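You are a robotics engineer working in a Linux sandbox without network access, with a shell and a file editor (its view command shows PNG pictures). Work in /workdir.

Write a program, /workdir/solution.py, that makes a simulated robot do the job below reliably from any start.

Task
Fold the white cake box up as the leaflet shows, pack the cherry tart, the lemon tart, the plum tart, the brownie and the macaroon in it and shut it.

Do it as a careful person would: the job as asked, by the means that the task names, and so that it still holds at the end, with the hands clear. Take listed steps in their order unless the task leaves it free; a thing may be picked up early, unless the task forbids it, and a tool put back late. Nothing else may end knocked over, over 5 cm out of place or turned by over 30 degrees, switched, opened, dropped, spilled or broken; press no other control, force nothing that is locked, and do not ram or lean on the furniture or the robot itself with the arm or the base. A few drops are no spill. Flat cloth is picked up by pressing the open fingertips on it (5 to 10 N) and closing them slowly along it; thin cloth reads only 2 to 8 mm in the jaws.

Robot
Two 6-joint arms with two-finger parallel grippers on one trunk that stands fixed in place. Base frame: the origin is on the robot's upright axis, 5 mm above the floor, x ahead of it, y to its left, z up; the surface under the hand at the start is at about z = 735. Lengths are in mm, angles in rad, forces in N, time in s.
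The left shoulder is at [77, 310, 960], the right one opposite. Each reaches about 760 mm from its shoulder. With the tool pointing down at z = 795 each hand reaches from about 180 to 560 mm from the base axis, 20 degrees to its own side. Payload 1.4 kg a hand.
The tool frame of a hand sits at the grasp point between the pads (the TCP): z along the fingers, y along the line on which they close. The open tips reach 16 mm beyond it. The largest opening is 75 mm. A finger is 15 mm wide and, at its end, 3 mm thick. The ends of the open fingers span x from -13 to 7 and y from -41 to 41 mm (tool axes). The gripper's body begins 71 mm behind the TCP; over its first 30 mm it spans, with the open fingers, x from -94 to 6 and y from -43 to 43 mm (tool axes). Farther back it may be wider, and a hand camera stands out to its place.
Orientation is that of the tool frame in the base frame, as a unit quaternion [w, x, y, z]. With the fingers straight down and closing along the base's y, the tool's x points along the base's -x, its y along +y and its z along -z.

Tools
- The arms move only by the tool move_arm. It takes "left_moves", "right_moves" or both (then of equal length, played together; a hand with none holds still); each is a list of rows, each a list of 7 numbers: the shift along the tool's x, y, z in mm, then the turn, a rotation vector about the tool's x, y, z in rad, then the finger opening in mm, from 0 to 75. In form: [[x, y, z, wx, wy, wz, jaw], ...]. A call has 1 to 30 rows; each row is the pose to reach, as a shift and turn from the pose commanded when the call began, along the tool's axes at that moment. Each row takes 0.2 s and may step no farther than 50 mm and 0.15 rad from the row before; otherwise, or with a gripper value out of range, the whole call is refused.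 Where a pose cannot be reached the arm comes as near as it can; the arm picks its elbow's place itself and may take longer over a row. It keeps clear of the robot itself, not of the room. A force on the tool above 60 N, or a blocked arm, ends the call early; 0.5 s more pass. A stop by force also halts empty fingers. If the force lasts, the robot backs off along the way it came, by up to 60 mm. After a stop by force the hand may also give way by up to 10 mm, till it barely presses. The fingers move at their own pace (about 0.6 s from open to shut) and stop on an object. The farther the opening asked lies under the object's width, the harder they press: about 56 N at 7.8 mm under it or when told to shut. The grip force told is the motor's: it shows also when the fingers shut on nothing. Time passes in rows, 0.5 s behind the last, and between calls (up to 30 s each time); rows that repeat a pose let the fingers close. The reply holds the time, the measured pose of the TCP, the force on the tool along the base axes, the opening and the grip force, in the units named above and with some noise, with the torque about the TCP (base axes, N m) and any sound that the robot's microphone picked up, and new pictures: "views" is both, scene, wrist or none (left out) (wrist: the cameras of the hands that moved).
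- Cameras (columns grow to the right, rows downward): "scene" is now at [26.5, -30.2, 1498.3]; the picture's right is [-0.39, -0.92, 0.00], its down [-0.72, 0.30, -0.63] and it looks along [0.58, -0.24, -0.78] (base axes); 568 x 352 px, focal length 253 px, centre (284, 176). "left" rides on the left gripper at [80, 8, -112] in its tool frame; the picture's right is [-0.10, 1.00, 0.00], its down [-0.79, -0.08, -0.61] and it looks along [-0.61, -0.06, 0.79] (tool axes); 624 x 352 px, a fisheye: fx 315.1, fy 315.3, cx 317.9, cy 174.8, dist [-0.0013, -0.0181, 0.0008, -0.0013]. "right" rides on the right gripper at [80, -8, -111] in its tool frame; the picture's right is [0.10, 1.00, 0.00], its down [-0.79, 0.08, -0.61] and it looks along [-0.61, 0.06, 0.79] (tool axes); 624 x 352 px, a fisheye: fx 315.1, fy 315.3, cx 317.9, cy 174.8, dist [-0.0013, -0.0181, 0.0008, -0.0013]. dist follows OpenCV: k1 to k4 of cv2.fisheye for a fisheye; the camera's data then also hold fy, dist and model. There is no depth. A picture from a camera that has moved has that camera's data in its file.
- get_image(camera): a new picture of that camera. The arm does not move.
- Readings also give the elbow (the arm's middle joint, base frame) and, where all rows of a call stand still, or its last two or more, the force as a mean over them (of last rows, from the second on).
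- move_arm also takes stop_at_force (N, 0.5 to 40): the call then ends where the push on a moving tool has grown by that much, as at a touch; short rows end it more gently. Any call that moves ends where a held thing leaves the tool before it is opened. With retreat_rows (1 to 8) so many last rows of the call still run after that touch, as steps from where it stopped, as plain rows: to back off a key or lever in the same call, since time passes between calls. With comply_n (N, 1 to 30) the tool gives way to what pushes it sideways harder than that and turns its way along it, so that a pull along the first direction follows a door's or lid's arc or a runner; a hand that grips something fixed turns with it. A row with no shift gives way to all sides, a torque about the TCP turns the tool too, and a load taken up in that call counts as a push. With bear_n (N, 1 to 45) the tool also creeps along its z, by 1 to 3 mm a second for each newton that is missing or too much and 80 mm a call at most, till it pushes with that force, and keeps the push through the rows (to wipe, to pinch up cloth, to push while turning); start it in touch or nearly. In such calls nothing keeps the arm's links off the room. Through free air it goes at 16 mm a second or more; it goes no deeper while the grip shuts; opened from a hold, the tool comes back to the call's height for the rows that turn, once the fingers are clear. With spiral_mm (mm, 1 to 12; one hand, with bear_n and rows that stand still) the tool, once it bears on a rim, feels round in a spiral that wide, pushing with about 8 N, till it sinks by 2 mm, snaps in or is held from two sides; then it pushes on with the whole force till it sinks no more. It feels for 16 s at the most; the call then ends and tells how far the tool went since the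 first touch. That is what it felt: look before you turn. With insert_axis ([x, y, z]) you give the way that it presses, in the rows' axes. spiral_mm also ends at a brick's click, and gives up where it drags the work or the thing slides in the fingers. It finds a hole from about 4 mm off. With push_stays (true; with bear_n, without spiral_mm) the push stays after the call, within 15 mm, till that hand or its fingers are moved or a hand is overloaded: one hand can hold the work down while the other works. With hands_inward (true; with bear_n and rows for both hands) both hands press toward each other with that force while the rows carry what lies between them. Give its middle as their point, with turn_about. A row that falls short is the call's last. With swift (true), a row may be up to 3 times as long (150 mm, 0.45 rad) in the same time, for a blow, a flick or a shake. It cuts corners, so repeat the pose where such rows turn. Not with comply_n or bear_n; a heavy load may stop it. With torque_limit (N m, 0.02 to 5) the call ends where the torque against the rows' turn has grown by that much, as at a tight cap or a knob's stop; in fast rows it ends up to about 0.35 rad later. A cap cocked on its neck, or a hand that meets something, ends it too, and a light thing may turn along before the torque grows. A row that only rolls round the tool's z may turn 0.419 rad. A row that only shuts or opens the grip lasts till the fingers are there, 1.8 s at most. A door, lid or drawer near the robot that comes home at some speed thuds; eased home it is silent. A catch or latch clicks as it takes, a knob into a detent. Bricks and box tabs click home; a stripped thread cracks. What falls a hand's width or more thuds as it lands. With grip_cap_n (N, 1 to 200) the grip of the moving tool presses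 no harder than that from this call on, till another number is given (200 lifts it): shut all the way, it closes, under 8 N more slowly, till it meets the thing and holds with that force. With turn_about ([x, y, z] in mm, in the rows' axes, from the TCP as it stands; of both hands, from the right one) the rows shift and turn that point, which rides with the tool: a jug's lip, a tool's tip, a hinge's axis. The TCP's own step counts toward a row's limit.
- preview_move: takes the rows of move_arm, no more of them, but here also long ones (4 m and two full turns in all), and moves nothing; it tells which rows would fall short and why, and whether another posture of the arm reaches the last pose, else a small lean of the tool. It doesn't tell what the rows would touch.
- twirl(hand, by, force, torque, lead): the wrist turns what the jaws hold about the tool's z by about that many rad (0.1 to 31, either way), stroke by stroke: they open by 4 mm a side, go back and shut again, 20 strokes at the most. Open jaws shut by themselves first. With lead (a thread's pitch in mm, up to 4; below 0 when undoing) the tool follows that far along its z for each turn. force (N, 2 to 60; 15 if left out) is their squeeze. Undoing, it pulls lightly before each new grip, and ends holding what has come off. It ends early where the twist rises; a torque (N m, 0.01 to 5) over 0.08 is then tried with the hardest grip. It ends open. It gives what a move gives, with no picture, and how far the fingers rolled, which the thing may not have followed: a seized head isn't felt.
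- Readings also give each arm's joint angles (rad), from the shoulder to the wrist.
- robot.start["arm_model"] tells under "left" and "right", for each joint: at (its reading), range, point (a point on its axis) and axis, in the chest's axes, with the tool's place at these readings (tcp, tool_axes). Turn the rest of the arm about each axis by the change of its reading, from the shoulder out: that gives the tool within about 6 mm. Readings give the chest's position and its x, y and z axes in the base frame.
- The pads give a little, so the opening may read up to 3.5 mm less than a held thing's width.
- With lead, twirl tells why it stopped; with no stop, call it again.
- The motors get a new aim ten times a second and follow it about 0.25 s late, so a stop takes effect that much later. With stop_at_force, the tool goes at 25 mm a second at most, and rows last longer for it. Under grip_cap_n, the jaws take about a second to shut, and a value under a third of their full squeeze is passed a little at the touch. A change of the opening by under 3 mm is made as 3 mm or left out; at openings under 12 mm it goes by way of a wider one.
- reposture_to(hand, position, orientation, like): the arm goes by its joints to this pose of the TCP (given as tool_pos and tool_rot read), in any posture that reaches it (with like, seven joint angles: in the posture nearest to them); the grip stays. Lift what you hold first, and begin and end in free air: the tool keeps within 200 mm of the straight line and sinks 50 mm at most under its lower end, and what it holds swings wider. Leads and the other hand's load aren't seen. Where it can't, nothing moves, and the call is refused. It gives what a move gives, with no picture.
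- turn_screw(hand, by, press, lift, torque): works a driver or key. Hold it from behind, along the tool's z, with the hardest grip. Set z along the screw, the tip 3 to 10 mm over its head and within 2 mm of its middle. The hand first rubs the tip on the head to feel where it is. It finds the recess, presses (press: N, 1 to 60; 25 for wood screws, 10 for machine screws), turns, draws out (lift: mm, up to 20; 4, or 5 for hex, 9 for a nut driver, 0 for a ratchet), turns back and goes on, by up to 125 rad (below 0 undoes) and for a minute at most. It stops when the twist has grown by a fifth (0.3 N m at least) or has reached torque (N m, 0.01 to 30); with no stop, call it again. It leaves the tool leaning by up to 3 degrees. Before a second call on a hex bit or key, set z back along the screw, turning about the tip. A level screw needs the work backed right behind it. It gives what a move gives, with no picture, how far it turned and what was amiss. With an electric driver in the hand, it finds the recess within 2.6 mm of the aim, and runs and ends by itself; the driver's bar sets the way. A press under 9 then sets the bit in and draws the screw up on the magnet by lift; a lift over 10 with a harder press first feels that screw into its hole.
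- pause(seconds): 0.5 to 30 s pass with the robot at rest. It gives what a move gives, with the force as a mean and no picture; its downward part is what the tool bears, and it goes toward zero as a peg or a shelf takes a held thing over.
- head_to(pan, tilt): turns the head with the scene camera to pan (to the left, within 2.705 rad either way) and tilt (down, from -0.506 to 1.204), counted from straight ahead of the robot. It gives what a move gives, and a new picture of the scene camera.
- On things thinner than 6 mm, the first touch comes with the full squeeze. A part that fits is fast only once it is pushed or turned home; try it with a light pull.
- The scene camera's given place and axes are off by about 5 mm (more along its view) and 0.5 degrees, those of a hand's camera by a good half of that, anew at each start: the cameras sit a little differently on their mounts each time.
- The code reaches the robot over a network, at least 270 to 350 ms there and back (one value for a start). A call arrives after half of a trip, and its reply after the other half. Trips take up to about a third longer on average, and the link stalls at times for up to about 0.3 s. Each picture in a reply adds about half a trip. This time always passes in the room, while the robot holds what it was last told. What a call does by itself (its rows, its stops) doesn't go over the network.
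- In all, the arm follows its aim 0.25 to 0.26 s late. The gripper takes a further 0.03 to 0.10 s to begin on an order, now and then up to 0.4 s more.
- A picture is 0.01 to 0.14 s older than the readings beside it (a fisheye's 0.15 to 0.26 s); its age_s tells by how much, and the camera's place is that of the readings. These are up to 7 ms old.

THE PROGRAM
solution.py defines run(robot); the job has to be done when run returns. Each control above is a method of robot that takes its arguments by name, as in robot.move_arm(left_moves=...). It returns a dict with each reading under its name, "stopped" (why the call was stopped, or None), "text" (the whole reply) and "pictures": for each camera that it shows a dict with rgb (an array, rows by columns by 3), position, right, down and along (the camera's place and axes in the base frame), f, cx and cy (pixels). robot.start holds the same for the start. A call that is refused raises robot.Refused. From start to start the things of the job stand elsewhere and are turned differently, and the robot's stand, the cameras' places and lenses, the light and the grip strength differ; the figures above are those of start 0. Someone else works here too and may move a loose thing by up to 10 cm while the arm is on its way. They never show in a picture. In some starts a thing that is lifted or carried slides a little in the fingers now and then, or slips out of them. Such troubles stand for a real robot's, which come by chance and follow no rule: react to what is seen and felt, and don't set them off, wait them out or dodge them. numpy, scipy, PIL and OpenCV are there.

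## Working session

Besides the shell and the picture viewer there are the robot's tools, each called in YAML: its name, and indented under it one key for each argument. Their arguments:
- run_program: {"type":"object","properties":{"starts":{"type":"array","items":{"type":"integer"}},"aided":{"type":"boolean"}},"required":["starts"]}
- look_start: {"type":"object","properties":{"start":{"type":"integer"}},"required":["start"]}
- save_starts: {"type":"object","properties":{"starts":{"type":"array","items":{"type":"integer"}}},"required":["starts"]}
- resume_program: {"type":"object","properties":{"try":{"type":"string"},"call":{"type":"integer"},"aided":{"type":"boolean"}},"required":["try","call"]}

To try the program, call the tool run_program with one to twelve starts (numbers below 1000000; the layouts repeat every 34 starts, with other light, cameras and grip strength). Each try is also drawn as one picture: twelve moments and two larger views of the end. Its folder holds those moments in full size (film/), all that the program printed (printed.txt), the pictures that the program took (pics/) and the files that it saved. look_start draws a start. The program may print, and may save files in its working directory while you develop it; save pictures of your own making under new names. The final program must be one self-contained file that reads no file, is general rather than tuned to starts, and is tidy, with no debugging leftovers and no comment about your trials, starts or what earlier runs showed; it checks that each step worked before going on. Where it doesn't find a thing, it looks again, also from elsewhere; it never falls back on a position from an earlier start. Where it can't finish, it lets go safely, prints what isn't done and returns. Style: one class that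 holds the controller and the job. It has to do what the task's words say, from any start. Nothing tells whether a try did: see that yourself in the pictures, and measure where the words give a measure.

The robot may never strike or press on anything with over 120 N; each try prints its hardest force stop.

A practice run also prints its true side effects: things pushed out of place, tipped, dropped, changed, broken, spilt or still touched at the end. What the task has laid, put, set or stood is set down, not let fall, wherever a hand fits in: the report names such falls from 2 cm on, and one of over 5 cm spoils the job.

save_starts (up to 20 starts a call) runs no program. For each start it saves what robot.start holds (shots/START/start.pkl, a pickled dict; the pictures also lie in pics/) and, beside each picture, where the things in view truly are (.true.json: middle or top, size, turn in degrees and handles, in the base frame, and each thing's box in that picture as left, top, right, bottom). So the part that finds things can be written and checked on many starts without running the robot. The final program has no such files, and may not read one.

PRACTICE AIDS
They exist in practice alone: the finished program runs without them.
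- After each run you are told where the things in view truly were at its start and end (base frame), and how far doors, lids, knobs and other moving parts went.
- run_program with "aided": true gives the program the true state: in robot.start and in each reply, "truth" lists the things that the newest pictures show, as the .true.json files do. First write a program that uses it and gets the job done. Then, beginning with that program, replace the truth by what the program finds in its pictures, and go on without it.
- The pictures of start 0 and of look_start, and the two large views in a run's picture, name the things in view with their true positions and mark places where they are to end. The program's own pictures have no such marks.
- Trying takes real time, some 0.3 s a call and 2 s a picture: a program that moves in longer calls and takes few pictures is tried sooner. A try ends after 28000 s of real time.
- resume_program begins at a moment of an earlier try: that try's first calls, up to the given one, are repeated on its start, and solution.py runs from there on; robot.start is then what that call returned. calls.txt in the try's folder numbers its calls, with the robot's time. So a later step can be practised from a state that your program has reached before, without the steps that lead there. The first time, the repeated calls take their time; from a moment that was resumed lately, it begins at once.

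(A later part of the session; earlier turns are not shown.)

```bash
cd /workdir/runs; ls 159_start117; grep -l "broken" */*.txt 2>/dev/null | head; grep -H "@" 13[7-9]*/notes.txt 14[0-7]*/notes.txt | sed 's#/notes.txt##; s/_start/_/' | cut -c1-200 | tail -n +5 | head -30
```

```text
calls.txt
film
film.png
log.pkl
notes.txt
pics
printed.txt
solution.py
137_11: 90 @ brow 1 24 39:8.0>36:6.2 38:3.8>38:3.9 40:0.8 37:4.8 38:3.3 37:4.9 [2.4, 2.7]
137_11:104 @ brow 1 5 39:2.3>39:2.4 39:1.4>39:1.8 38:2.1 39:1.4 40:1.0 39:0.9 [1.4, 1.4]
137_11:118 @ brow 2.5 24 38:3.6>38:3.7 38:3.8>38:3.9 38:3.7 38:4.4 39:2.6 38:3.7 [2.7, 2.6]
137_11:132 @ brow 2.5 5 36:7.1>36:5.7 39:1.5>39:1.7 38:2.8 37:4.6 37:3.8 38:2.6 [1.4, 1.2]
137_11:154 @ maca 1 24 40:0.4>33:4.7 34:3.1>34:2.8 34:3.8 32:5.4 33:1.7 34:1.1 [2.8, 3.2]
137_11:168 @ maca 1 5 32:2.3>32:2.6 32:2.1>33:2.3 32:2.9 33:2.4 32:3.9 33:2.0 [1.8, 2.0]
137_11:182 @ maca 2.5 24 31:17.5>31:6.4 31:4.8>31:4.3 31:4.1 31:4.5 31:4.3 31:3.8 [3.7, 3.2]
137_11:196 @ maca 2.5 5 32:1.1>30:5.4 30:4.3>30:4.8 31:4.4 30:5.3 30:3.9 30:4.1 [1.8, 2.2]
137_20: 27 @ cher 1 24 44:3.4>44:3.8 45:1.6>45:2.0 44:3.8 43:5.8 43:5.2 44:3.8 [2.6, 2.6]
137_20: 41 @ cher 1 5 45:1.1>45:1.8 45:0.7>45:1.2 46:0.6 46:0.6 44:2.6 45:1.0 [1.4, 1.4]
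137_20: 55 @ cher 2.5 24 44:4.0>44:3.8 44:3.0>44:2.9 44:3.6 42:5.5 44:3.8 44:3.7 [2.6, 2.8]
137_20: 69 @ cher 2.5 5 45:1.4>45:1.8 44:10.2>42:7.0 45:1.5 43:6.3 45:2.0 42:6.1 [1.2, 1.2]
137_20: 91 @ brow 1 24 38:1.9>38:1.8 38:2.0>38:2.7 38:1.9 36:4.7 38:2.5 40:0.2 [2.6, 2.6]
137_20:105 @ brow 1 5 38:2.2>38:2.1 38:1.3>38:1.7 36:5.2 39:1.1 38:1.8 39:0.6 [1.4, 1.4]
137_20:119 @ brow 2.5 24 38:2.5>38:2.1 37:2.7>37:2.0 37:3.6 38:2.3 38:2.8 38:2.4 [2.8, 2.6]
137_20:133 @ brow 2.5 5 37:3.1>37:4.0 37:3.8>37:3.4 38:2.0 38:1.4 37:2.9 37:3.3 [1.6, 1.2]
137_20:153 @ maca 1 24 41:3.2>41:3.2 40:18.1>40:5.1 41:1.6 40:4.9 40:4.5 40:4.9 [3.0, 2.6]
137_20:167 @ maca 1 5 41:2.5>41:3.0 41:1.9>41:1.7 41:3.3 40:4.0 41:3.1 41:1.9 [1.4, 1.2]
137_20:181 @ maca 2.5 24 40:5.3>40:5.3 40:6.0>40:6.3 40:5.9 40:5.2 40:5.5 40:4.9 [2.8, 3.3]
137_20:195 @ maca 2.5 5 40:18.5>40:5.4 40:7.7>40:6.6 40:6.5 40:5.9 40:6.3 40:6.4 [1.4, 1.2]
137_67: 36 @ cher 1 24 43:0.5>43:1.1 42:3.9>42:1.5 43:1.2 43:0.5 43:1.2 42:1.9 [2.9, 2.7]
137_67: 50 @ cher 1 5 43:2.6>43:1.4 45:0.1>35:21.2 35:3.2 39:0.9 38:0.9 39:0.4 [1.3, 1.5]
137_67: 64 @ cher 2.5 24 38:1.7>34:4.8 37:6.1>36:2.1 36:2.8 36:1.6 36:2.3 37:2.2 [3.3, 3.2]
137_67: 78 @ cher 2.5 5 34:6.2>34:4.8 38:11.0>36:3.2 34:4.2 36:3.0 34:4.1 36:2.9 [2.3, 1.8]
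137_67:100 @ brow 1 24 37:3.9>36:2.0 38:1.4>38:1.0 36:2.1 37:1.8 38:1.9 36:2.4 [2.5, 2.6]
137_67:114 @ brow 1 5 36:3.1>36:2.6 38:1.4>38:1.6 38:1.1 36:2.0 34:3.9 39:0.5 [1.5, 1.5]
137_67:128 @ brow 2.5 24 37:1.7>33:5.5 35:6.1>34:3.6 34:4.2 34:4.4 34:4.1 34:3.9 [2.5, 2.7]
137_67:142 @ brow 2.5 5 35:2.9>35:3.1 36:2.1>36:1.9 35:3.0 37:1.9 35:3.1 37:1.7 [1.8, 1.3]
137_67:164 @ maca 1 24 39:1.7>39:2.1 40:1.6>40:1.0 40:1.2 39:1.9 39:1.5 40:1.0 [2.9, 2.7]
137_67:178 @ maca 1 5 39:2.6>39:2.9 40:1.1>40:1.0 39:3.0 38:5.6 39:2.3 38:2.7 [1.7, 1.5]
```

```bash
cd /workdir/dev; cat > e_x.py <<'E'
def exp(s):
    h='left'; k=1
    for cap in (1,2.5,200):
        for target in (0,10,32):
            out=[]
            for i in range(5):
                s.call('move_arm',grip_cap_n=200,left_moves=[[0.]*6+[75.]]*3); k=-k
                r=s.call('move_arm',grip_cap_n=cap,left_moves=[[0,0,3.*k,0,0,0,float(target)]]); out.append(r['left_gripper_width'])
            s.say(cap,target,*out)
E
./mk.sh dev/e_x.py; ls -d ../runs/13[89]* ../runs/14[0-7]* | tr '\n' ' ' | sed 's#../runs/##g'
```

```text
138_start50 139_start50 140_start50 141_start50 142_start50 143_start19 143_start20 143_start26 143_start31 143_start32 143_start40 143_start43 143_start50 144_start50 145_start26 146_start26 147_start11 147_start20 147_start67 
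```

run_program:
  starts: [119]
  aided: true

```text
start 119: the program ran to its end; ended at 148 s after 90 calls; force stops 0; side effects: none; picture: runs/160_start119/film.png
truly, at the start (base frame, mm): white cake box middle [407.0, -139.0, 737.0], turned -177.0 degrees; cherry tart middle [449.0, 129.0, 758.0], turned -96.0 degrees; white cake box inside top [407.0, -141.0, 738.0], turned -177.0 degrees; lemon tart middle [458.0, 208.0, 758.0], turned -59.0 degrees; plum tart middle [467.0, 288.0, 758.0], turned -22.0 degrees; brownie middle [527.0, 156.0, 759.0], turned -88.0 degrees; macaroon middle [537.0, 245.0, 760.0], turned -96.0 degrees; white cake box right front ear middle [284.0, -37.0, 737.0], turned to 0.0 degrees (shut 90.0, open 0.0); white cake box right side middle [290.0, -146.0, 737.0], turned to 0.0 degrees (shut 90.0, open 0.0); white cake box front wall middle [401.0, -32.0, 737.0], turned to -0.0 degrees (shut 90.0, open 0.0); white cake box wall top middle [400.0, -9.0, 737.0], turned to -0.0 degrees (shut 90.0, open 0.0); white cake box inner wall middle [398.0, 15.0, 737.0], turned to 0.0 degrees (shut 90.0, open 0.0); white cake box right back ear middle [296.0, -252.0, 737.0], turned to 0.0 degrees (shut 90.0, open 0.0); white cake box back wall middle [413.0, -247.0, 737.0], turned to -0.0 degrees (shut 90.0, open 0.0); white cake box left front ear middle [518.0, -24.0, 737.0], turned to 0.0 degrees (shut 90.0, open 0.0); white cake box left side middle [524.0, -133.0, 737.0], turned to 0.0 degrees (shut 90.0, open 0.0)
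truly, at the end (base frame, mm): white cake box middle [407.0, -139.0, 737.0], turned -177.0 degrees; cherry tart middle [449.0, 129.0, 758.0], turned -96.0 degrees; white cake box inside top [407.0, -141.0, 738.0], turned -177.0 degrees; lemon tart middle [458.0, 208.0, 758.0], turned -59.0 degrees; plum tart middle [467.0, 288.0, 758.0], turned -22.0 degrees; brownie middle [527.0, 156.0, 759.0], turned -88.0 degrees; macaroon middle [537.0, 245.0, 760.0], turned -96.0 degrees; white cake box right front ear middle [284.0, -37.0, 737.0], turned to 0.0 degrees (shut 90.0, open 0.0); white cake box right side middle [290.0, -146.0, 737.0], turned to 0.0 degrees (shut 90.0, open 0.0); white cake box front wall middle [401.0, -32.0, 737.0], turned to -0.0 degrees (shut 90.0, open 0.0); white cake box wall top middle [400.0, -9.0, 737.0], turned to -0.0 degrees (shut 90.0, open 0.0); white cake box inner wall middle [398.0, 15.0, 737.0], turned to 0.0 degrees (shut 90.0, open 0.0); white cake box right back ear middle [296.0, -252.0, 737.0], turned to 0.0 degrees (shut 90.0, open 0.0); white cake box back wall middle [413.0, -247.0, 737.0], turned to -0.0 degrees (shut 90.0, open 0.0); white cake box left front ear middle [518.0, -24.0, 737.0], turned to 0.0 degrees (shut 90.0, open 0.0); white cake box left side middle [524.0, -133.0, 737.0], turned to 0.0 degrees (shut 90.0, open 0.0)
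truly, parts that move: white cake box right front ear turns from 90 (shut) to 0 (open) degrees: 0 at the start, 0 to 0 on the way, 0 at the end; white cake box right side turns from 90 (shut) to 0 (open) degrees: 0 at the start, 0 to 0 on the way, 0 at the end; white cake box front wall turns from 90 (shut) to 0 (open) degrees: -0 at the start, -0 to -0 on the way, -0 at the end; white cake box wall top turns from 90 (shut) to 0 (open) degrees: -0 at the start, -0 to -0 on the way, -0 at the end; white cake box inner wall turns from 90 (shut) to 0 (open) degrees: 0 at the start, 0 to 0 on the way, 0 at the end; white cake box right back ear turns from 90 (shut) to 0 (open) degrees: 0 at the start, 0 to 0 on the way, 0 at the end; white cake box back wall turns from 90 (shut) to 0 (open) degrees: -0 at the start, -0 to -0 on the way, -0 at the end; white cake box left front ear turns from 90 (shut) to 0 (open) degrees: 0 at the start, 0 to 0 on the way, 0 at the end
```

```bash
cd /workdir; cat runs/160*/notes.txt | cut -c1-200; dev/mk.sh
```

```text
 10 1 0 65.0 59.9 59.9 59.9 57.1
 20 1 10 45.1 63.0 66.1 57.1 66.1
 30 1 32 59.9 57.1 54.0 57.1 59.1
 40 2.5 0 57.1 57.1 66.1 57.1 57.1
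 50 2.5 10 66.1 66.1 38.9 64.7 59.9
 60 2.5 32 56.8 56.8 59.9 56.0 56.8
 70 200 0 0.0 0.0 0.0 0.0 0.0
 80 200 10 10.1 9.8 10.1 9.0 9.8
 90 200 32 32.2 32.2 31.6 31.9 31.9
 90 END t 148 cpu 1
```

```bash
cd /workdir/dev; python3 - <<'E'
from ed import sub
sub('p6_pack.py',"self.set_jaws(hand, 0, 9)","self.set_jaws(hand, TIGHTEST, 9)")
sub('p0_head.py',"""# The thickness of their board, the height at which they are carried, places (u, v) for them in the box, and the room there.
BOARD, CARRY = 12., 62.
""","""# The thickness of their board, the height at which they are carried, and how far the jaws may shut on them.
BOARD, CARRY, TIGHTEST = 12., 62., 32.

# Places (u, v) for them in the box, and the room there.
""")
sub('e_var.py',"    s.park('left'); s.park('right')\n","    s.park('left')\n")
E
cp e_var.py e_x.py; echo "TRIALS=[('sideL',30,-.7,0,17),('sideL',30,-.7,4,21),('sideL',30,-1.5,4,21),('sideL',38,-.7,4,25),('wingL',30,-.7,4,21),('wingL',38,-.7,4,25),('wingR',30,-.7,4,21),('wingR',38,-.7,4,25)]" >> e_x.py; ./mk.sh dev/e_x.py runs/148_start105 8
```

```text
(no output)
```

resume_program:
  try: "148_start105"
  call: 8
  aided: true

```text
start 105: the program ran to its end; ended at 192 s after 96 calls; force stops 0; side effects: none; picture: runs/161_start105/film.png
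truly, at the start (base frame, mm): white cake box middle [359.0, -301.0, 733.0], turned -158.0 degrees; cherry tart middle [356.0, 164.0, 754.0], turned 152.0 degrees; white cake box inside top [360.0, -302.0, 734.0], turned -158.0 degrees; lemon tart middle [426.0, 126.0, 754.0], turned -171.0 degrees; plum tart middle [496.0, 88.0, 754.0], turned -134.0 degrees; brownie middle [352.0, 82.0, 755.0], turned 160.0 degrees; macaroon middle [431.0, 39.0, 756.0], turned 152.0 degrees; white cake box wall top middle [310.0, -179.0, 733.0], turned to 0.0 degrees (shut 90.0, open 0.0); white cake box inner wall middle [301.0, -158.0, 733.0], turned to 0.0 degrees (shut 90.0, open 0.0); white cake box front wall middle [319.0, -202.0, 733.0], turned to -0.1 degrees (shut 90.0, open 0.0); white cake box right front ear middle [210.0, -244.0, 733.0], turned to -0.0 degrees (shut 90.0, open 0.0); white cake box right side middle [251.0, -345.0, 733.0], turned to -0.0 degrees (shut 90.0, open 0.0); white cake box left front ear middle [426.0, -156.0, 733.0], turned to -0.0 degrees (shut 90.0, open 0.0); white cake box left side middle [468.0, -257.0, 733.0], turned to -0.0 degrees (shut 90.0, open 0.0); white cake box back wall middle [400.0, -400.0, 733.0], turned to -0.0 degrees (shut 90.0, open 0.0); white cake box right back ear middle [291.0, -444.0, 733.0], turned to 0.0 degrees (shut 90.0, open 0.0)
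truly, at the end (base frame, mm): white cake box middle [190.0, -317.0, 733.0], turned -154.0 degrees; cherry tart middle [356.0, 164.0, 754.0], turned 152.0 degrees; white cake box inside top [190.0, -318.0, 734.0], turned -154.0 degrees; lemon tart middle [426.0, 126.0, 754.0], turned -171.0 degrees; plum tart middle [496.0, 88.0, 754.0], turned -134.0 degrees; brownie middle [352.0, 82.0, 755.0], turned 160.0 degrees; macaroon middle [431.0, 39.0, 756.0], turned 152.0 degrees; white cake box left lid wing middle [379.0, -460.0, 734.0], turned to 3.8 degrees (shut 90.0, open 0.0); white cake box lid middle [281.0, -505.0, 733.0], turned to 0.0 degrees (shut 90.0, open 0.0); white cake box left back ear middle [341.0, -362.0, 733.0], turned to 0.3 degrees (shut 90.0, open 0.0); white cake box lid flap middle [324.0, -593.0, 733.0], turned to 0.1 degrees (shut 90.0, open 0.0); white cake box back wall middle [236.0, -413.0, 733.0], turned to -0.0 degrees (shut 90.0, open 0.0); white cake box right lid wing middle [185.0, -554.0, 733.0], turned to 0.3 degrees (shut 90.0, open 0.0); white cake box left side middle [295.0, -266.0, 733.0], turned to 0.9 degrees (shut 90.0, open 0.0); white cake box right back ear middle [131.0, -464.0, 733.0], turned to 0.0 degrees (shut 90.0, open 0.0); white cake box right side middle [84.0, -368.0, 733.0], turned to 0.0 degrees (shut 90.0, open 0.0)
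truly, parts that move: white cake box wall top turns from 90 (shut) to 0 (open) degrees: 0 at the start, 0 to 0 on the way, -0 at the end; white cake box inner wall turns from 90 (shut) to 0 (open) degrees: 0 at the start, 0 to 0 on the way, -0 at the end; white cake box front wall turns from 90 (shut) to 0 (open) degrees: -0.1 at the start, -0.1 to 0.3 on the way, 0.3 at the end; white cake box right front ear turns from 90 (shut) to 0 (open) degrees: -0 at the start, -0 to -0 on the way, -0 at the end; white cake box right side turns from 90 (shut) to 0 (open) degrees: -0 at the start, -0 to -0 on the way, 0 at the end; white cake box left front ear turns from 90 (shut) to 0 (open) degrees: -0 at the start, -0 to -0 on the way, 0 at the end; white cake box left side turns from 90 (shut) to 0 (open) degrees: -0 at the start, -0 to 13 on the way, 0.9 at the end; white cake box back wall turns from 90 (shut) to 0 (open) degrees: -0 at the start, -0.2 to 0.1 on the way, -0 at the end
```

```bash
cd /workdir; cat runs/161*/notes.txt | cut -c1-200
```

```text
 10   see 0.99   ERR box[-7.4 -0.6 -1.1] 0.2 t0
 26 sideL r+1/0/0 P30 dt-0.7 S0 | lvl -2.3 w66 g15 M-1.0 | SLIP a 13 w65 g14 out -2 F[ 4. 29.] set 0.1
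 45   drift 65
 46 sideL r+1/0/0 P30 dt-0.7 S4 | lvl -2.3 w66 g20 M-0.7 | held a 4 w51 g10 out -79 F[ 7. 34.] set 1.2
 47   see 0.83   ERR box[-8.7 -3.1 -0.5] -0.4 t0
 64   drift 51
 65 sideL r+1/50/0 P30 dt-1.5 S4 | lvl -3.7 w58 g18 M-0.4 | held a 4 w55 g16 out -62 F[ 7. 31.] set 0.9
 65 no room sideL
 66   see 0.78   ERR box[-9.8 -3.9 -1.4] 0.0 t0
 85   drift 39
 86 wingL r+1/0/0 P30 dt-0.7 S4 | lvl -2.3 w67 g18 M-0.6 | SLIP a 14 w66 g20 out -32 F[ 5. 31.] set 0.2
103   drift 19
104 wingL r+1/0/0 P38 dt-0.7 S4 | lvl -3.7 w65 g26 M-0.7 | held a 20 w63 g22 out -24 F[ 6. 38.] set 3.8
104 no room wingR
104 no room wingR
104 END t 192 cpu 4
```

```bash
cd /workdir/dev; cp p4_fold.py old/p4_161.py; cp p0_head.py old/p0_161.py; python3 - <<'E'
from ed import sub
s=open('p4_fold.py').read()
a=s.index('    def prise(self'); b=s.index('    def bend(self')
s=s[:a]+'''    def prise(self, name, stance, misses):
        """Lifts a flat flap by friction on its edge, with the outer fingertip starting on the table. Returns as bend does.

        The jaws creep shut meanwhile, so they pinch as hard as the inner fingertip's hold on the card allows.
        The top of the front wall is pinched gently, or the crease next to it would bend in its stead.
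        """
        def bearable(press):
            way = at(HEEL, 75, press=press, share=.5)
            return self.off_trunk(hand, way) > 2 and np.abs(self.give(hand, self.joints(hand), way.push)).max() < .3

        def pinching(tilt, jaw):
            way = at(tilt, jaw, press=press, share=.3 * (1 - max(tilt, 0) / TILT), shove=shove)
            return way._replace(jaw=jaw - min(slack + 4 + .6 * (tilt - first), spare))

        above, ((_, width, start), *path), at = self.approach(name, stance, 90)
        hand, gentle, spare = stance.hand, name == 'top', at.args[2] - 9
        pinch, gentle_pinch, most, shove = PRISES[misses]
        press = next((press for press in np.arange(most - 6 * gentle, PRESS, -3) if bearable(press)), PRESS)
        pressing, shove = partial(at, jaw=75, press=press, share=.5), 0 if self.slippery or gentle else shove
        self.move(**{hand: [above, at(HEEL, 75, 10), at(HEEL, 75, 2)._replace(speed=30), pressing(HEEL)]}, speed=100)
        first = self.level_on(hand, pressing, self.crease(name)[:3, 0]) - 1
        reply = self.move(**{hand: [pressing(first, jaw=width, share=.3)._replace(jaw=width - spare)]}, hold=4, grip=7)
        slack = max(0., width - reply[hand + '_gripper_width'])
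        ways = [pinching(first + 7.5 * part, width) for part in np.linspace(-.2, 1, 19).clip(0) ** 1.3]
        path = [point for point in path if first + 8 < point[0] and (gentle or point[0] < 17)]
        self.move(**{hand: ways + [pinching(*point[:2]) for point in path]}, speed=20, grip=gentle_pinch if gentle else pinch)
        return path[-1][2] - start + self.angle(name), at

'''+s[b:]
s=s.replace("self.slippery |= drift > 20 and not misses","self.slippery |= drift > 20")
open('p4_fold.py','w').write(s)
sub('p0_head.py',"PRISES = [(22, 9, 30, 0), (26.5, 11, 30, 0), (26.5, 13, 39, 3.5), (19, 15, 39, 0), (23, 17, 39, 3.5)]","PRISES = [(24, 9, 30, 0), (34, 11, 42, 0), (34, 13, 42, 3), (36, 15, 42, 6), (36, 17, 42, 9)]")
E
cat e_flat.py; cp e_flat.py e_x.py; echo "TRIES=1" >> e_x.py; ./mk.sh dev/e_x.py
```

```text
def exp(s):
    FOLDS.update(top=(135,9,9),wing=(165,8,8),flap=(112,8,8),side=(163,8,8))
    all_=s.steps
    s.side_stance=lambda pick:(lambda n:(lambda p:(p[0],(n,p[1])))(s.flap_stance(n)))('sideR' if pick is max else 'sideL')
    s.steps=lambda:[st for i,st in enumerate(all_()) if i in (0,1,6,9,10,11)]
    s.attempt=lambda steps,old=s.attempt:old(steps[:1]) or True
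    s.work()
```

run_program:
  starts: [105,108,121,122,114]
  aided: true

```text
start 105: the program ran to its end; ended at 311 s after 117 calls; force stops 0; side effects: none; picture: runs/162_start105/film.png
truly, at the start (base frame, mm): white cake box middle [359.0, -301.0, 733.0], turned -158.0 degrees; cherry tart middle [356.0, 164.0, 754.0], turned 152.0 degrees; white cake box inside top [360.0, -302.0, 734.0], turned -158.0 degrees; lemon tart middle [426.0, 126.0, 754.0], turned -171.0 degrees; plum tart middle [496.0, 88.0, 754.0], turned -134.0 degrees; brownie middle [352.0, 82.0, 755.0], turned 160.0 degrees; macaroon middle [431.0, 39.0, 756.0], turned 152.0 degrees; white cake box wall top middle [310.0, -179.0, 733.0], turned to 0.0 degrees (shut 90.0, open 0.0); white cake box inner wall middle [301.0, -158.0, 733.0], turned to 0.0 degrees (shut 90.0, open 0.0); white cake box front wall middle [319.0, -202.0, 733.0], turned to -0.1 degrees (shut 90.0, open 0.0); white cake box right front ear middle [210.0, -244.0, 733.0], turned to -0.0 degrees (shut 90.0, open 0.0); white cake box right side middle [251.0, -345.0, 733.0], turned to -0.0 degrees (shut 90.0, open 0.0); white cake box left front ear middle [426.0, -156.0, 733.0], turned to -0.0 degrees (shut 90.0, open 0.0); white cake box left side middle [468.0, -257.0, 733.0], turned to -0.0 degrees (shut 90.0, open 0.0); white cake box back wall middle [400.0, -400.0, 733.0], turned to -0.0 degrees (shut 90.0, open 0.0); white cake box right back ear middle [291.0, -444.0, 733.0], turned to 0.0 degrees (shut 90.0, open 0.0)
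truly, at the end (base frame, mm): white cake box middle [357.0, -272.0, 733.0], turned -156.0 degrees; cherry tart middle [356.0, 164.0, 754.0], turned 152.0 degrees; white cake box inside top [358.0, -274.0, 734.0], turned -156.0 degrees; lemon tart middle [426.0, 126.0, 754.0], turned -171.0 degrees; plum tart middle [496.0, 88.0, 754.0], turned -134.0 degrees; brownie middle [352.0, 82.0, 755.0], turned 160.0 degrees; macaroon middle [431.0, 39.0, 756.0], turned 152.0 degrees; white cake box right back ear middle [295.0, -418.0, 735.0], turned to 0.0 degrees (shut 90.0, open 0.0); white cake box right lid wing middle [348.0, -510.0, 736.0], turned to 13.8 degrees (shut 90.0, open 0.0); white cake box right side middle [251.0, -321.0, 735.0], turned to 7.1 degrees (shut 90.0, open 0.0); white cake box back wall middle [402.0, -370.0, 733.0], turned to -0.0 degrees (shut 90.0, open 0.0); white cake box lid middle [444.0, -463.0, 733.0], turned to 0.0 degrees (shut 90.0, open 0.0); white cake box lid flap middle [484.0, -551.0, 736.0], turned to 11.3 degrees (shut 90.0, open 0.0); white cake box right front ear middle [206.0, -221.0, 735.0], turned to 0.0 degrees (shut 90.0, open 0.0); white cake box left lid wing middle [542.0, -421.0, 737.0], turned to 18.1 degrees (shut 90.0, open 0.0); white cake box left back ear middle [508.0, -321.0, 735.0], turned to 0.1 degrees (shut 90.0, open 0.0)
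truly, parts that move: white cake box wall top turns from 90 (shut) to 0 (open) degrees: 0 at the start, 0 to 38 on the way, 13.7 at the end; white cake box inner wall turns from 90 (shut) to 0 (open) degrees: 0 at the start, -1.2 to 14.5 on the way, -1.2 at the end; white cake box front wall turns from 90 (shut) to 0 (open) degrees: -0.1 at the start, -0.1 to 0.2 on the way, 0 at the end; white cake box right front ear turns from 90 (shut) to 0 (open) degrees: -0 at the start, -0 to -0 on the way, 0 at the end; white cake box right side turns from 90 (shut) to 0 (open) degrees: -0 at the start, -0 to 7.1 on the way, 7.1 at the end; white cake box left front ear turns from 90 (shut) to 0 (open) degrees: -0 at the start, -0 to -0 on the way, 0 at the end; white cake box left side turns from 90 (shut) to 0 (open) degrees: -0 at the start, -0 to 7 on the way, 7 at the end; white cake box back wall turns from 90 (shut) to 0 (open) degrees: -0 at the start, -0.1 to 0.1 on the way, -0 at the end
The box is folded, packed and shut.

start 108: the program ran to its end; ended at 500 s after 180 calls; force stops 0; side effects: none; picture: runs/162_start108/film.png
truly, at the start (base frame, mm): white cake box middle [469.0, -120.0, 745.0], turned -170.0 degrees; cherry tart middle [451.0, 229.0, 767.0], turned -153.0 degrees; white cake box inside top [469.0, -121.0, 747.0], turned -170.0 degrees; lemon tart middle [523.0, 265.0, 767.0], turned -116.0 degrees; plum tart middle [595.0, 300.0, 767.0], turned -79.0 degrees; brownie middle [516.0, 178.0, 768.0], turned -145.0 degrees; macaroon middle [597.0, 218.0, 768.0], turned -153.0 degrees; white cake box right front ear middle [335.0, -33.0, 745.0], turned to 0.0 degrees (shut 90.0, open 0.0); white cake box right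 side middle [354.0, -140.0, 745.0], turned to 0.0 degrees (shut 90.0, open 0.0); white cake box wall top middle [446.0, 9.0, 745.0], turned to -0.0 degrees (shut 90.0, open 0.0); white cake box front wall middle [450.0, -14.0, 745.0], turned to -0.0 degrees (shut 90.0, open 0.0); white cake box inner wall middle [442.0, 32.0, 745.0], turned to 0.0 degrees (shut 90.0, open 0.0); white cake box right back ear middle [373.0, -245.0, 745.0], turned to 0.0 degrees (shut 90.0, open 0.0); white cake box back wall middle [488.0, -225.0, 745.0], turned to -0.0 degrees (shut 90.0, open 0.0); white cake box left front ear middle [565.0, 8.0, 745.0], turned to 0.0 degrees (shut 90.0, open 0.0); white cake box left side middle [584.0, -99.0, 745.0], turned to 0.0 degrees (shut 90.0, open 0.0)
truly, at the end (base frame, mm): white cake box middle [427.0, -159.0, 746.0], turned -171.0 degrees; cherry tart middle [451.0, 229.0, 767.0], turned -153.0 degrees; white cake box inside top [427.0, -160.0, 747.0], turned -171.0 degrees; lemon tart middle [523.0, 265.0, 767.0], turned -116.0 degrees; plum tart middle [595.0, 300.0, 767.0], turned -79.0 degrees; brownie middle [516.0, 178.0, 768.0], turned -145.0 degrees; macaroon middle [597.0, 218.0, 768.0], turned -153.0 degrees; white cake box right lid wing middle [355.0, -385.0, 748.0], turned to 10.2 degrees (shut 90.0, open 0.0); white cake box right back ear middle [328.0, -283.0, 746.0], turned to 0.1 degrees (shut 90.0, open 0.0); white cake box lid flap middle [476.0, -461.0, 749.0], turned to 10.8 degrees (shut 90.0, open 0.0); white cake box lid middle [460.0, -365.0, 745.0], turned to 0.0 degrees (shut 90.0, open 0.0); white cake box back wall middle [444.0, -264.0, 746.0], turned to -0.1 degrees (shut 90.0, open 0.0); white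 cake box right side middle [311.0, -178.0, 746.0], turned to 0.0 degrees (shut 90.0, open 0.0); white cake box left lid wing middle [567.0, -350.0, 746.0], turned to 3.4 degrees (shut 90.0, open 0.0)
truly, parts that move: white cake box right front ear turns from 90 (shut) to 0 (open) degrees: 0 at the start, 0 to 0.1 on the way, 0.1 at the end; white cake box right side turns from 90 (shut) to 0 (open) degrees: 0 at the start, 0 to 1.3 on the way, 0 at the end; white cake box wall top turns from 90 (shut) to 0 (open) degrees: -0 at the start, -0 to 37.3 on the way, 13.3 at the end; white cake box front wall turns from 90 (shut) to 0 (open) degrees: -0 at the start, -0.1 to 0.1 on the way, 0 at the end; white cake box inner wall turns from 90 (shut) to 0 (open) degrees: 0 at the start, -1.4 to 15 on the way, -1.4 at the end; white cake box right back ear turns from 90 (shut) to 0 (open) degrees: 0 at the start, 0 to 0.1 on the way, 0.1 at the end; white cake box back wall turns from 90 (shut) to 0 (open) degrees: -0 at the start, -0.1 to -0 on the way, -0.1 at the end; white cake box left front ear turns from 90 (shut) to 0 (open) degrees: 0 at the start, 0 to 0 on the way, 0 at the end
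The box is folded, packed and shut.

start 121: the program ran to its end; ended at 415 s after 161 calls; force stops 1, the hardest at 60 N; side effects: none; picture: runs/162_start121/film.png
truly, at the start (base frame, mm): white cake box middle [480.0, -255.0, 745.0], turned 159.0 degrees; cherry tart middle [415.0, 105.0, 767.0], turned -130.0 degrees; white cake box inside top [479.0, -257.0, 747.0], turned 159.0 degrees; lemon tart middle [467.0, 166.0, 767.0], turned -93.0 degrees; plum tart middle [520.0, 226.0, 767.0], turned -56.0 degrees; brownie middle [495.0, 84.0, 768.0], turned -122.0 degrees; macaroon middle [554.0, 152.0, 768.0], turned -130.0 degrees; white cake box right side middle [371.0, -213.0, 745.0], turned to 0.0 degrees (shut 90.0, open 0.0); white cake box right front ear middle [410.0, -111.0, 745.0], turned to 0.0 degrees (shut 90.0, open 0.0); white cake box right back ear middle [332.0, -312.0, 745.0], turned to 0.0 degrees (shut 90.0, open 0.0); white cake box front wall middle [519.0, -155.0, 745.0], turned to -0.0 degrees (shut 90.0, open 0.0); white cake box wall top middle [528.0, -133.0, 745.0], turned to -0.0 degrees (shut 90.0, open 0.0); white cake box inner wall middle [536.0, -111.0, 745.0], turned to 0.0 degrees (shut 90.0, open 0.0); white cake box back wall middle [441.0, -355.0, 745.0], turned to -0.0 degrees (shut 90.0, open 0.0); white cake box right lid wing middle [303.0, -414.0, 745.0], turned to 0.0 degrees (shut 90.0, open 0.0); white cake box left side middle [589.0, -298.0, 745.0], turned to 0.0 degrees (shut 90.0, open 0.0)
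truly, at the end (base frame, mm): white cake box middle [485.0, -263.0, 746.0], turned 158.0 degrees; cherry tart middle [415.0, 105.0, 767.0], turned -130.0 degrees; white cake box inside top [484.0, -265.0, 747.0], turned 158.0 degrees; lemon tart middle [467.0, 166.0, 767.0], turned -93.0 degrees; plum tart middle [520.0, 226.0, 767.0], turned -56.0 degrees; brownie middle [495.0, 84.0, 768.0], turned -122.0 degrees; macaroon middle [554.0, 152.0, 768.0], turned -130.0 degrees; white cake box right lid wing middle [305.0, -419.0, 746.0], turned to 0.2 degrees (shut 90.0, open 0.0); white cake box lid flap middle [369.0, -548.0, 748.0], turned to 7.5 degrees (shut 90.0, open 0.0); white cake box lid middle [406.0, -457.0, 745.0], turned to 0.1 degrees (shut 90.0, open 0.0); white cake box right back ear middle [337.0, -318.0, 748.0], turned to 0.1 degrees (shut 90.0, open 0.0); white cake box back wall middle [444.0, -363.0, 746.0], turned to -0.1 degrees (shut 90.0, open 0.0); white cake box left lid wing middle [505.0, -500.0, 746.0], turned to 0.3 degrees (shut 90.0, open 0.0); white cake box right side middle [376.0, -219.0, 748.0], turned to 8.2 degrees (shut 90.0, open 0.0); white cake box left back ear middle [553.0, -406.0, 746.0], turned to 0.1 degrees (shut 90.0, open 0.0); white cake box left side middle [593.0, -308.0, 746.0], turned to 0.2 degrees (shut 90.0, open 0.0)
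truly, parts that move: white cake box right side turns from 90 (shut) to 0 (open) degrees: 0 at the start, 0 to 25.4 on the way, 8.2 at the end; white cake box right front ear turns from 90 (shut) to 0 (open) degrees: 0 at the start, -0.2 to 0.1 on the way, -0.2 at the end; white cake box right back ear turns from 90 (shut) to 0 (open) degrees: 0 at the start, 0 to 0.1 on the way, 0.1 at the end; white cake box front wall turns from 90 (shut) to 0 (open) degrees: -0 at the start, -0.1 to 0.2 on the way, 0 at the end; white cake box wall top turns from 90 (shut) to 0 (open) degrees: -0 at the start, -0 to 33.7 on the way, 12.1 at the end; white cake box inner wall turns from 90 (shut) to 0 (open) degrees: 0 at the start, -1.2 to 14.3 on the way, -0.3 at the end; white cake box back wall turns from 90 (shut) to 0 (open) degrees: -0 at the start, -0.1 to 0.1 on the way, -0.1 at the end; white cake box right lid wing turns from 90 (shut) to 0 (open) degrees: 0 at the start, 0 to 0.2 on the way, 0.2 at the end
The box is folded, packed and shut.

start 122: the program ran to its end; ended at 656 s after 259 calls; force stops 0; side effects: none; picture: runs/162_start122/film.png
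truly, at the start (base frame, mm): white cake box middle [417.0, -49.0, 747.0], turned -174.0 degrees; cherry tart middle [408.0, 350.0, 768.0], turned 107.0 degrees; white cake box inside top [418.0, -50.0, 749.0], turned -174.0 degrees; lemon tart middle [430.0, 273.0, 768.0], turned 144.0 degrees; plum tart middle [453.0, 196.0, 768.0], turned -179.0 degrees; brownie middle [346.0, 294.0, 770.0], turned 115.0 degrees; macaroon middle [372.0, 208.0, 770.0], turned 107.0 degrees; white cake box right side middle [301.0, -61.0, 747.0], turned to 0.0 degrees (shut 90.0, open 0.0); white cake box right front ear middle [290.0, 47.0, 747.0], turned to 0.0 degrees (shut 90.0, open 0.0); white cake box right back ear middle [312.0, -167.0, 747.0], turned to 0.0 degrees (shut 90.0, open 0.0); white cake box front wall middle [406.0, 58.0, 747.0], turned to -0.0 degrees (shut 90.0, open 0.0); white cake box wall top middle [404.0, 82.0, 747.0], turned to -0.0 degrees (shut 90.0, open 0.0); white cake box inner wall middle [401.0, 105.0, 747.0], turned to 0.0 degrees (shut 90.0, open 0.0); white cake box back wall middle [429.0, -155.0, 747.0], turned to -0.0 degrees (shut 90.0, open 0.0); cooling board middle [395.0, 262.0, 752.0], turned -163.0 degrees; white cake box right lid wing middle [332.0, -271.0, 747.0], turned to 0.0 degrees (shut 90.0, open 0.0)
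truly, at the end (base frame, mm): white cake box middle [411.0, -54.0, 747.0], turned -175.0 degrees; cherry tart middle [408.0, 350.0, 768.0], turned 107.0 degrees; white cake box inside top [411.0, -55.0, 749.0], turned -175.0 degrees; lemon tart middle [430.0, 273.0, 768.0], turned 144.0 degrees; plum tart middle [429.0, 216.0, 768.0], turned -179.0 degrees; brownie middle [346.0, 294.0, 770.0], turned 115.0 degrees; macaroon middle [372.0, 208.0, 770.0], turned 107.0 degrees; white cake box right lid wing middle [324.0, -275.0, 750.0], turned to 10.8 degrees (shut 90.0, open 0.0); white cake box lid flap middle [440.0, -359.0, 751.0], turned to 14.8 degrees (shut 90.0, open 0.0); cooling board middle [395.0, 262.0, 752.0], turned -163.0 degrees; white cake box lid middle [431.0, -262.0, 747.0], turned to 0.1 degrees (shut 90.0, open 0.0); white cake box right back ear middle [305.0, -171.0, 747.0], turned to 0.0 degrees (shut 90.0, open 0.0); white cake box back wall middle [421.0, -161.0, 747.0], turned to -0.1 degrees (shut 90.0, open 0.0); white cake box left lid wing middle [538.0, -255.0, 747.0], turned to 1.1 degrees (shut 90.0, open 0.0)
truly, parts that move: white cake box right side turns from 90 (shut) to 0 (open) degrees: 0 at the start, 0 to 0 on the way, 0 at the end; white cake box right front ear turns from 90 (shut) to 0 (open) degrees: 0 at the start, 0 to 0.1 on the way, 0 at the end; white cake box right back ear turns from 90 (shut) to 0 (open) degrees: 0 at the start, 0 to 0.1 on the way, 0 at the end; white cake box front wall turns from 90 (shut) to 0 (open) degrees: -0 at the start, -0.1 to -0 on the way, -0 at the end; white cake box wall top turns from 90 (shut) to 0 (open) degrees: -0 at the start, -0.1 to 1.1 on the way, 0.4 at the end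; white cake box inner wall turns from 90 (shut) to 0 (open) degrees: 0 at the start, -0.3 to 0.4 on the way, -0.3 at the end; white cake box back wall turns from 90 (shut) to 0 (open) degrees: -0 at the start, -0.2 to -0 on the way, -0.1 at the end; white cake box right lid wing turns from 90 (shut) to 0 (open) degrees: 0 at the start, 0 to 32.6 on the way, 10.8 at the end
The box is folded, packed and shut.

start 114: the program ran to its end; ended at 232 s after 76 calls; force stops 0; side effects: none; picture: runs/162_start114/film.png
truly, at the start (base frame, mm): white cake box middle [457.0, -122.0, 743.0], turned 158.0 degrees; cherry tart middle [433.0, 292.0, 765.0], turned 67.0 degrees; white cake box inside top [456.0, -124.0, 745.0], turned 158.0 degrees; lemon tart middle [400.0, 219.0, 765.0], turned 104.0 degrees; plum tart middle [368.0, 146.0, 765.0], turned 141.0 degrees; brownie middle [350.0, 290.0, 766.0], turned 75.0 degrees; macaroon middle [314.0, 208.0, 766.0], turned 67.0 degrees; white cake box right side middle [348.0, -79.0, 743.0], turned to 0.0 degrees (shut 90.0, open 0.0); white cake box right front ear middle [388.0, 22.0, 743.0], turned to 0.0 degrees (shut 90.0, open 0.0); white cake box right back ear middle [309.0, -178.0, 743.0], turned to 0.0 degrees (shut 90.0, open 0.0); cooling board middle [366.0, 234.0, 748.0], turned 157.0 degrees; white cake box front wall middle [496.0, -23.0, 743.0], turned to -0.0 degrees (shut 90.0, open 0.0); white cake box wall top middle [505.0, 0.0, 743.0], turned to -0.0 degrees (shut 90.0, open 0.0); white cake box back wall middle [417.0, -222.0, 743.0], turned to -0.0 degrees (shut 90.0, open 0.0); white cake box right lid wing middle [278.0, -279.0, 743.0], turned to 0.0 degrees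 (shut 90.0, open 0.0); white cake box inner wall middle [514.0, 21.0, 743.0], turned to 0.0 degrees (shut 90.0, open 0.0)
truly, at the end (base frame, mm): white cake box middle [446.0, -112.0, 743.0], turned 158.0 degrees; cherry tart middle [433.0, 292.0, 765.0], turned 67.0 degrees; white cake box inside top [445.0, -113.0, 745.0], turned 158.0 degrees; lemon tart middle [400.0, 219.0, 765.0], turned 104.0 degrees; plum tart middle [368.0, 146.0, 765.0], turned 141.0 degrees; brownie middle [350.0, 290.0, 766.0], turned 75.0 degrees; macaroon middle [314.0, 208.0, 766.0], turned 67.0 degrees; white cake box lid flap middle [330.0, -395.0, 747.0], turned to 12.2 degrees (shut 90.0, open 0.0); white cake box lid middle [367.0, -305.0, 743.0], turned to 0.0 degrees (shut 90.0, open 0.0); white cake box right lid wing middle [266.0, -267.0, 747.0], turned to 12.3 degrees (shut 90.0, open 0.0); white cake box left lid wing middle [465.0, -349.0, 746.0], turned to 9.0 degrees (shut 90.0, open 0.0); cooling board middle [366.0, 234.0, 748.0], turned 157.0 degrees; white cake box back wall middle [405.0, -211.0, 743.0], turned to -0.0 degrees (shut 90.0, open 0.0); white cake box right back ear middle [298.0, -166.0, 746.0], turned to 0.1 degrees (shut 90.0, open 0.0); white cake box left back ear middle [513.0, -255.0, 747.0], turned to 0.1 degrees (shut 90.0, open 0.0)
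truly, parts that move: white cake box right side turns from 90 (shut) to 0 (open) degrees: 0 at the start, 0 to 25.7 on the way, 7.7 at the end; white cake box right front ear turns from 90 (shut) to 0 (open) degrees: 0 at the start, 0 to 0 on the way, 0 at the end; white cake box right back ear turns from 90 (shut) to 0 (open) degrees: 0 at the start, 0 to 0.1 on the way, 0.1 at the end; white cake box front wall turns from 90 (shut) to 0 (open) degrees: -0 at the start, -0 to 0.1 on the way, 0 at the end; white cake box wall top turns from 90 (shut) to 0 (open) degrees: -0 at the start, -0 to 38.2 on the way, 14.6 at the end; white cake box back wall turns from 90 (shut) to 0 (open) degrees: -0 at the start, -0.1 to 0.1 on the way, -0 at the end; white cake box right lid wing turns from 90 (shut) to 0 (open) degrees: 0 at the start, 0 to 12.4 on the way, 12.3 at the end; white cake box inner wall turns from 90 (shut) to 0 (open) degrees: 0 at the start, -0.5 to 14.2 on the way, -0.5 at the end
The box is folded, packed and shut.
```

```bash
cd /workdir/dev; python3 pl.py 162; W=130 N=8 ./sm.sh 162; grep -h "top=" ../runs/162*/notes.txt | cut -c1-100
```

```text
162_105 sR:10 sL:8 tp:2,2,14 wR:5,17 wL:4,16 fp:13
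162_108 sR:0,2,2,0,1 sL:0 tp:-1,12 wR:2,10 wL:3,4 fp:1,12
162_114 sR:8 sL:9 tp:15 wR:12 wL:11 fp:16
162_121 sR:1,2,1,4,8 sL:0 tp:7,12 wL:0,0 fp:11
162_122 sR:0,0,0,0,1 sL:3,5 tp:0,0,1,0 wR:3,3,2,2,6,8,9 wL:-1,0 fp:7,16
== 162_start105: slides 1
117 END t 311 cpu 10
The box is folded, packed and shut.
== 162_start108: slides 2
 54 FAIL a flap springs back too far ['<lambda>:2133', 'fold_flap:1236']
 80 !! stopped in row 27 (right hand): the arm was blocked (hand on something outs prise
 80 FAIL a move ended early (stopped in row 27 (right hand): the arm was blocked (hand on something outside); the comma ['<lambda>
156 !! stopped in row 27 (right hand): the arm was blocked (hand on something outs prise
156 FAIL a move ended early (stopped in row 27 (right hand): the arm was blocked (hand on something outside); the comma ['fold_fla
180 END t 500 cpu 13
The box is folded, packed and shut.
== 162_start114: slides 1
 76 END t 232 cpu 9
The box is folded, packed and shut.
== 162_start121: slides 0
 75 !! stopped in row 27 (right hand): the arm was blocked (hand on something outs prise
 75 FAIL a move ended early (stopped in row 27 (right hand): the arm was blocked (hand on something outside); the comma ['<lambda>
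111 !! stopped in row 24 (left hand): the force on the tool passed its limit at 60 draw
111 FAIL a move ended early (stopped in row 24 (left hand): the force on the tool passed its limit at 60 N (the reading ['make_roo
145 !! stopped in row 27 (right hand): the arm was blocked (hand on something outs prise
145 FAIL a move ended early (stopped in row 27 (right hand): the arm was blocked (hand on something outside); the comma ['fold_fla
161 END t 415 cpu 11
The box is folded, packed and shut.
== 162_start122: slides 1
 48 FAIL a flap springs back too far ['<lambda>:2133', 'fold_flap:1236']
 78 !! stopped in row 27 (right hand): the arm was blocked (hand on something outs prise
 78 FAIL a move ended early (stopped in row 27 (right hand): the arm was blocked (hand on something outside); the comma ['<lambda>
128 !! stopped in row 30 (right hand): the arm was blocked (hand on something outs prise
128 FAIL a move ended early (stopped in row 30 (right hand): the arm was blocked (hand on something outside); the comma ['fold_fla
231 !! stopped in row 27 (right hand): the arm was blocked (hand on something outs prise
231 FAIL a move ended early (stopped in row 27 (right hand): the arm was blocked (hand on something outside); the comma ['fold_fla
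259 END t 656 cpu 13
The box is folded, packed and shut.
 44   see 0.95 top=2   ERR box[-12.4   1.5  -0.5] 0.0 t0
 56   see 0.96 top=2   ERR box[-13.2   0.9  -0.9] -0.5 t0
 67   see 0.98 top=14   ERR box[-14.5   0.5  -1.1] -0.5 t0
 99   see 0.97 top=-1 moved [0.4 4.1 0.3]  ERR box[ 8.6  4.8 -3.8] 0.8 t0
106   see 0.95 top=12 moved [-0.6  6.  -0.3]  ERR box[ 9.   4.8 -3.8] 0.4 t0
 42   see 0.97 top=15  
 95   see 0.96 top=7   ERR box[ -7.1 -11.1  -0.6] -0.9 t0
106   see 0.97 top=12   ERR box[ -7.1 -10.9  -0.7] -0.9 t0
100   see 0.98 top=0   ERR box[-6.1 -1.9  0.3] -1.1 t0
108   see 0.98 top=0   ERR box[-6.2 -1.6 -0.1] -1.0 t0
115   see 0.97 top=1   ERR box[-6.1 -2.  -0.4] -1.1 t0
122   see 0.98 top=0   ERR box[-6.  -2.  -0.8] -1.0 t0
```

```bash
cd /workdir/dev; cp p4_fold.py old/p4_162.py; cp old/p4_161.py p4_fold.py; cp old/p0_161.py p0_head.py; python3 - <<'E'
from ed import sub
sub('p4_fold.py',"and (gentle or point[0] < 17)]","and (gentle or abs(stance.along) > 90 or point[0] < 17)]")
sub('p4_fold.py',"        return self.roomiest(self.stances(('right', 'left'), alongs, (0, 12, 22)), room)","""        if self.stubborn and name.startswith('side'):
            alongs = (111, -107) if name == 'sideR' else (-111, 107)
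        return self.roomiest(self.stances(('right', 'left'), alongs, (0, 12, 22)), room)""")
sub('p1_arm.py',"        self.slippery = False","        self.slippery = self.stubborn = False")
E
grep -n TIGHTEST p0_head.py; cat > e_ear2.py <<'E'
def exp(s):
    s.survey(); s.stubborn=True
    for name in ('sideR','sideL'):
        try:
            step=Step(name,[name],partial(s.flap_stance,name),None); st=s.make_room([step]); s.calibrate(st.hand); s.park(OTHER[st.hand])
            for m in (0,1,2):
                reached,at=s.prise(name,st,m); s.call('get_image',camera=st.hand); ears=[k+name[-1] for k in('fear','bear')]
                a=[s.truth[k]['now'] for k in (name,*ears) if k in s.truth]
                reply=s.unbend(st.hand,at,65); s.loosen(**{name:(8,8)},**{k:(5,8) for k in ears}); s.see(reply,name,*ears,highest=35)
                s.say('@',name,short(st),m,'held',a,'set',[s.truth[k]['now'] for k in (name,*ears) if k in s.truth],'est',[round(s.angle(k)) for k in (name,*ears)])
                if s.truth[name]['now']>5: break
        except Trouble as t: s.failed(name,t)
E
./mk.sh dev/e_ear2.py; python3 -c "
from ov import *
s,r,e=at(load(runs('159_start114')[0]),8)
print([S.apply(S.inverse(s.box())@s.crease(n,111),[0,0,0]).round() for n in('sideR','sideL')])"
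```

```text
227:BOARD, CARRY, TIGHTEST = 12., 62., 32.
[array([  96., -111.,    0.]), array([-96., 111.,   0.])]
```

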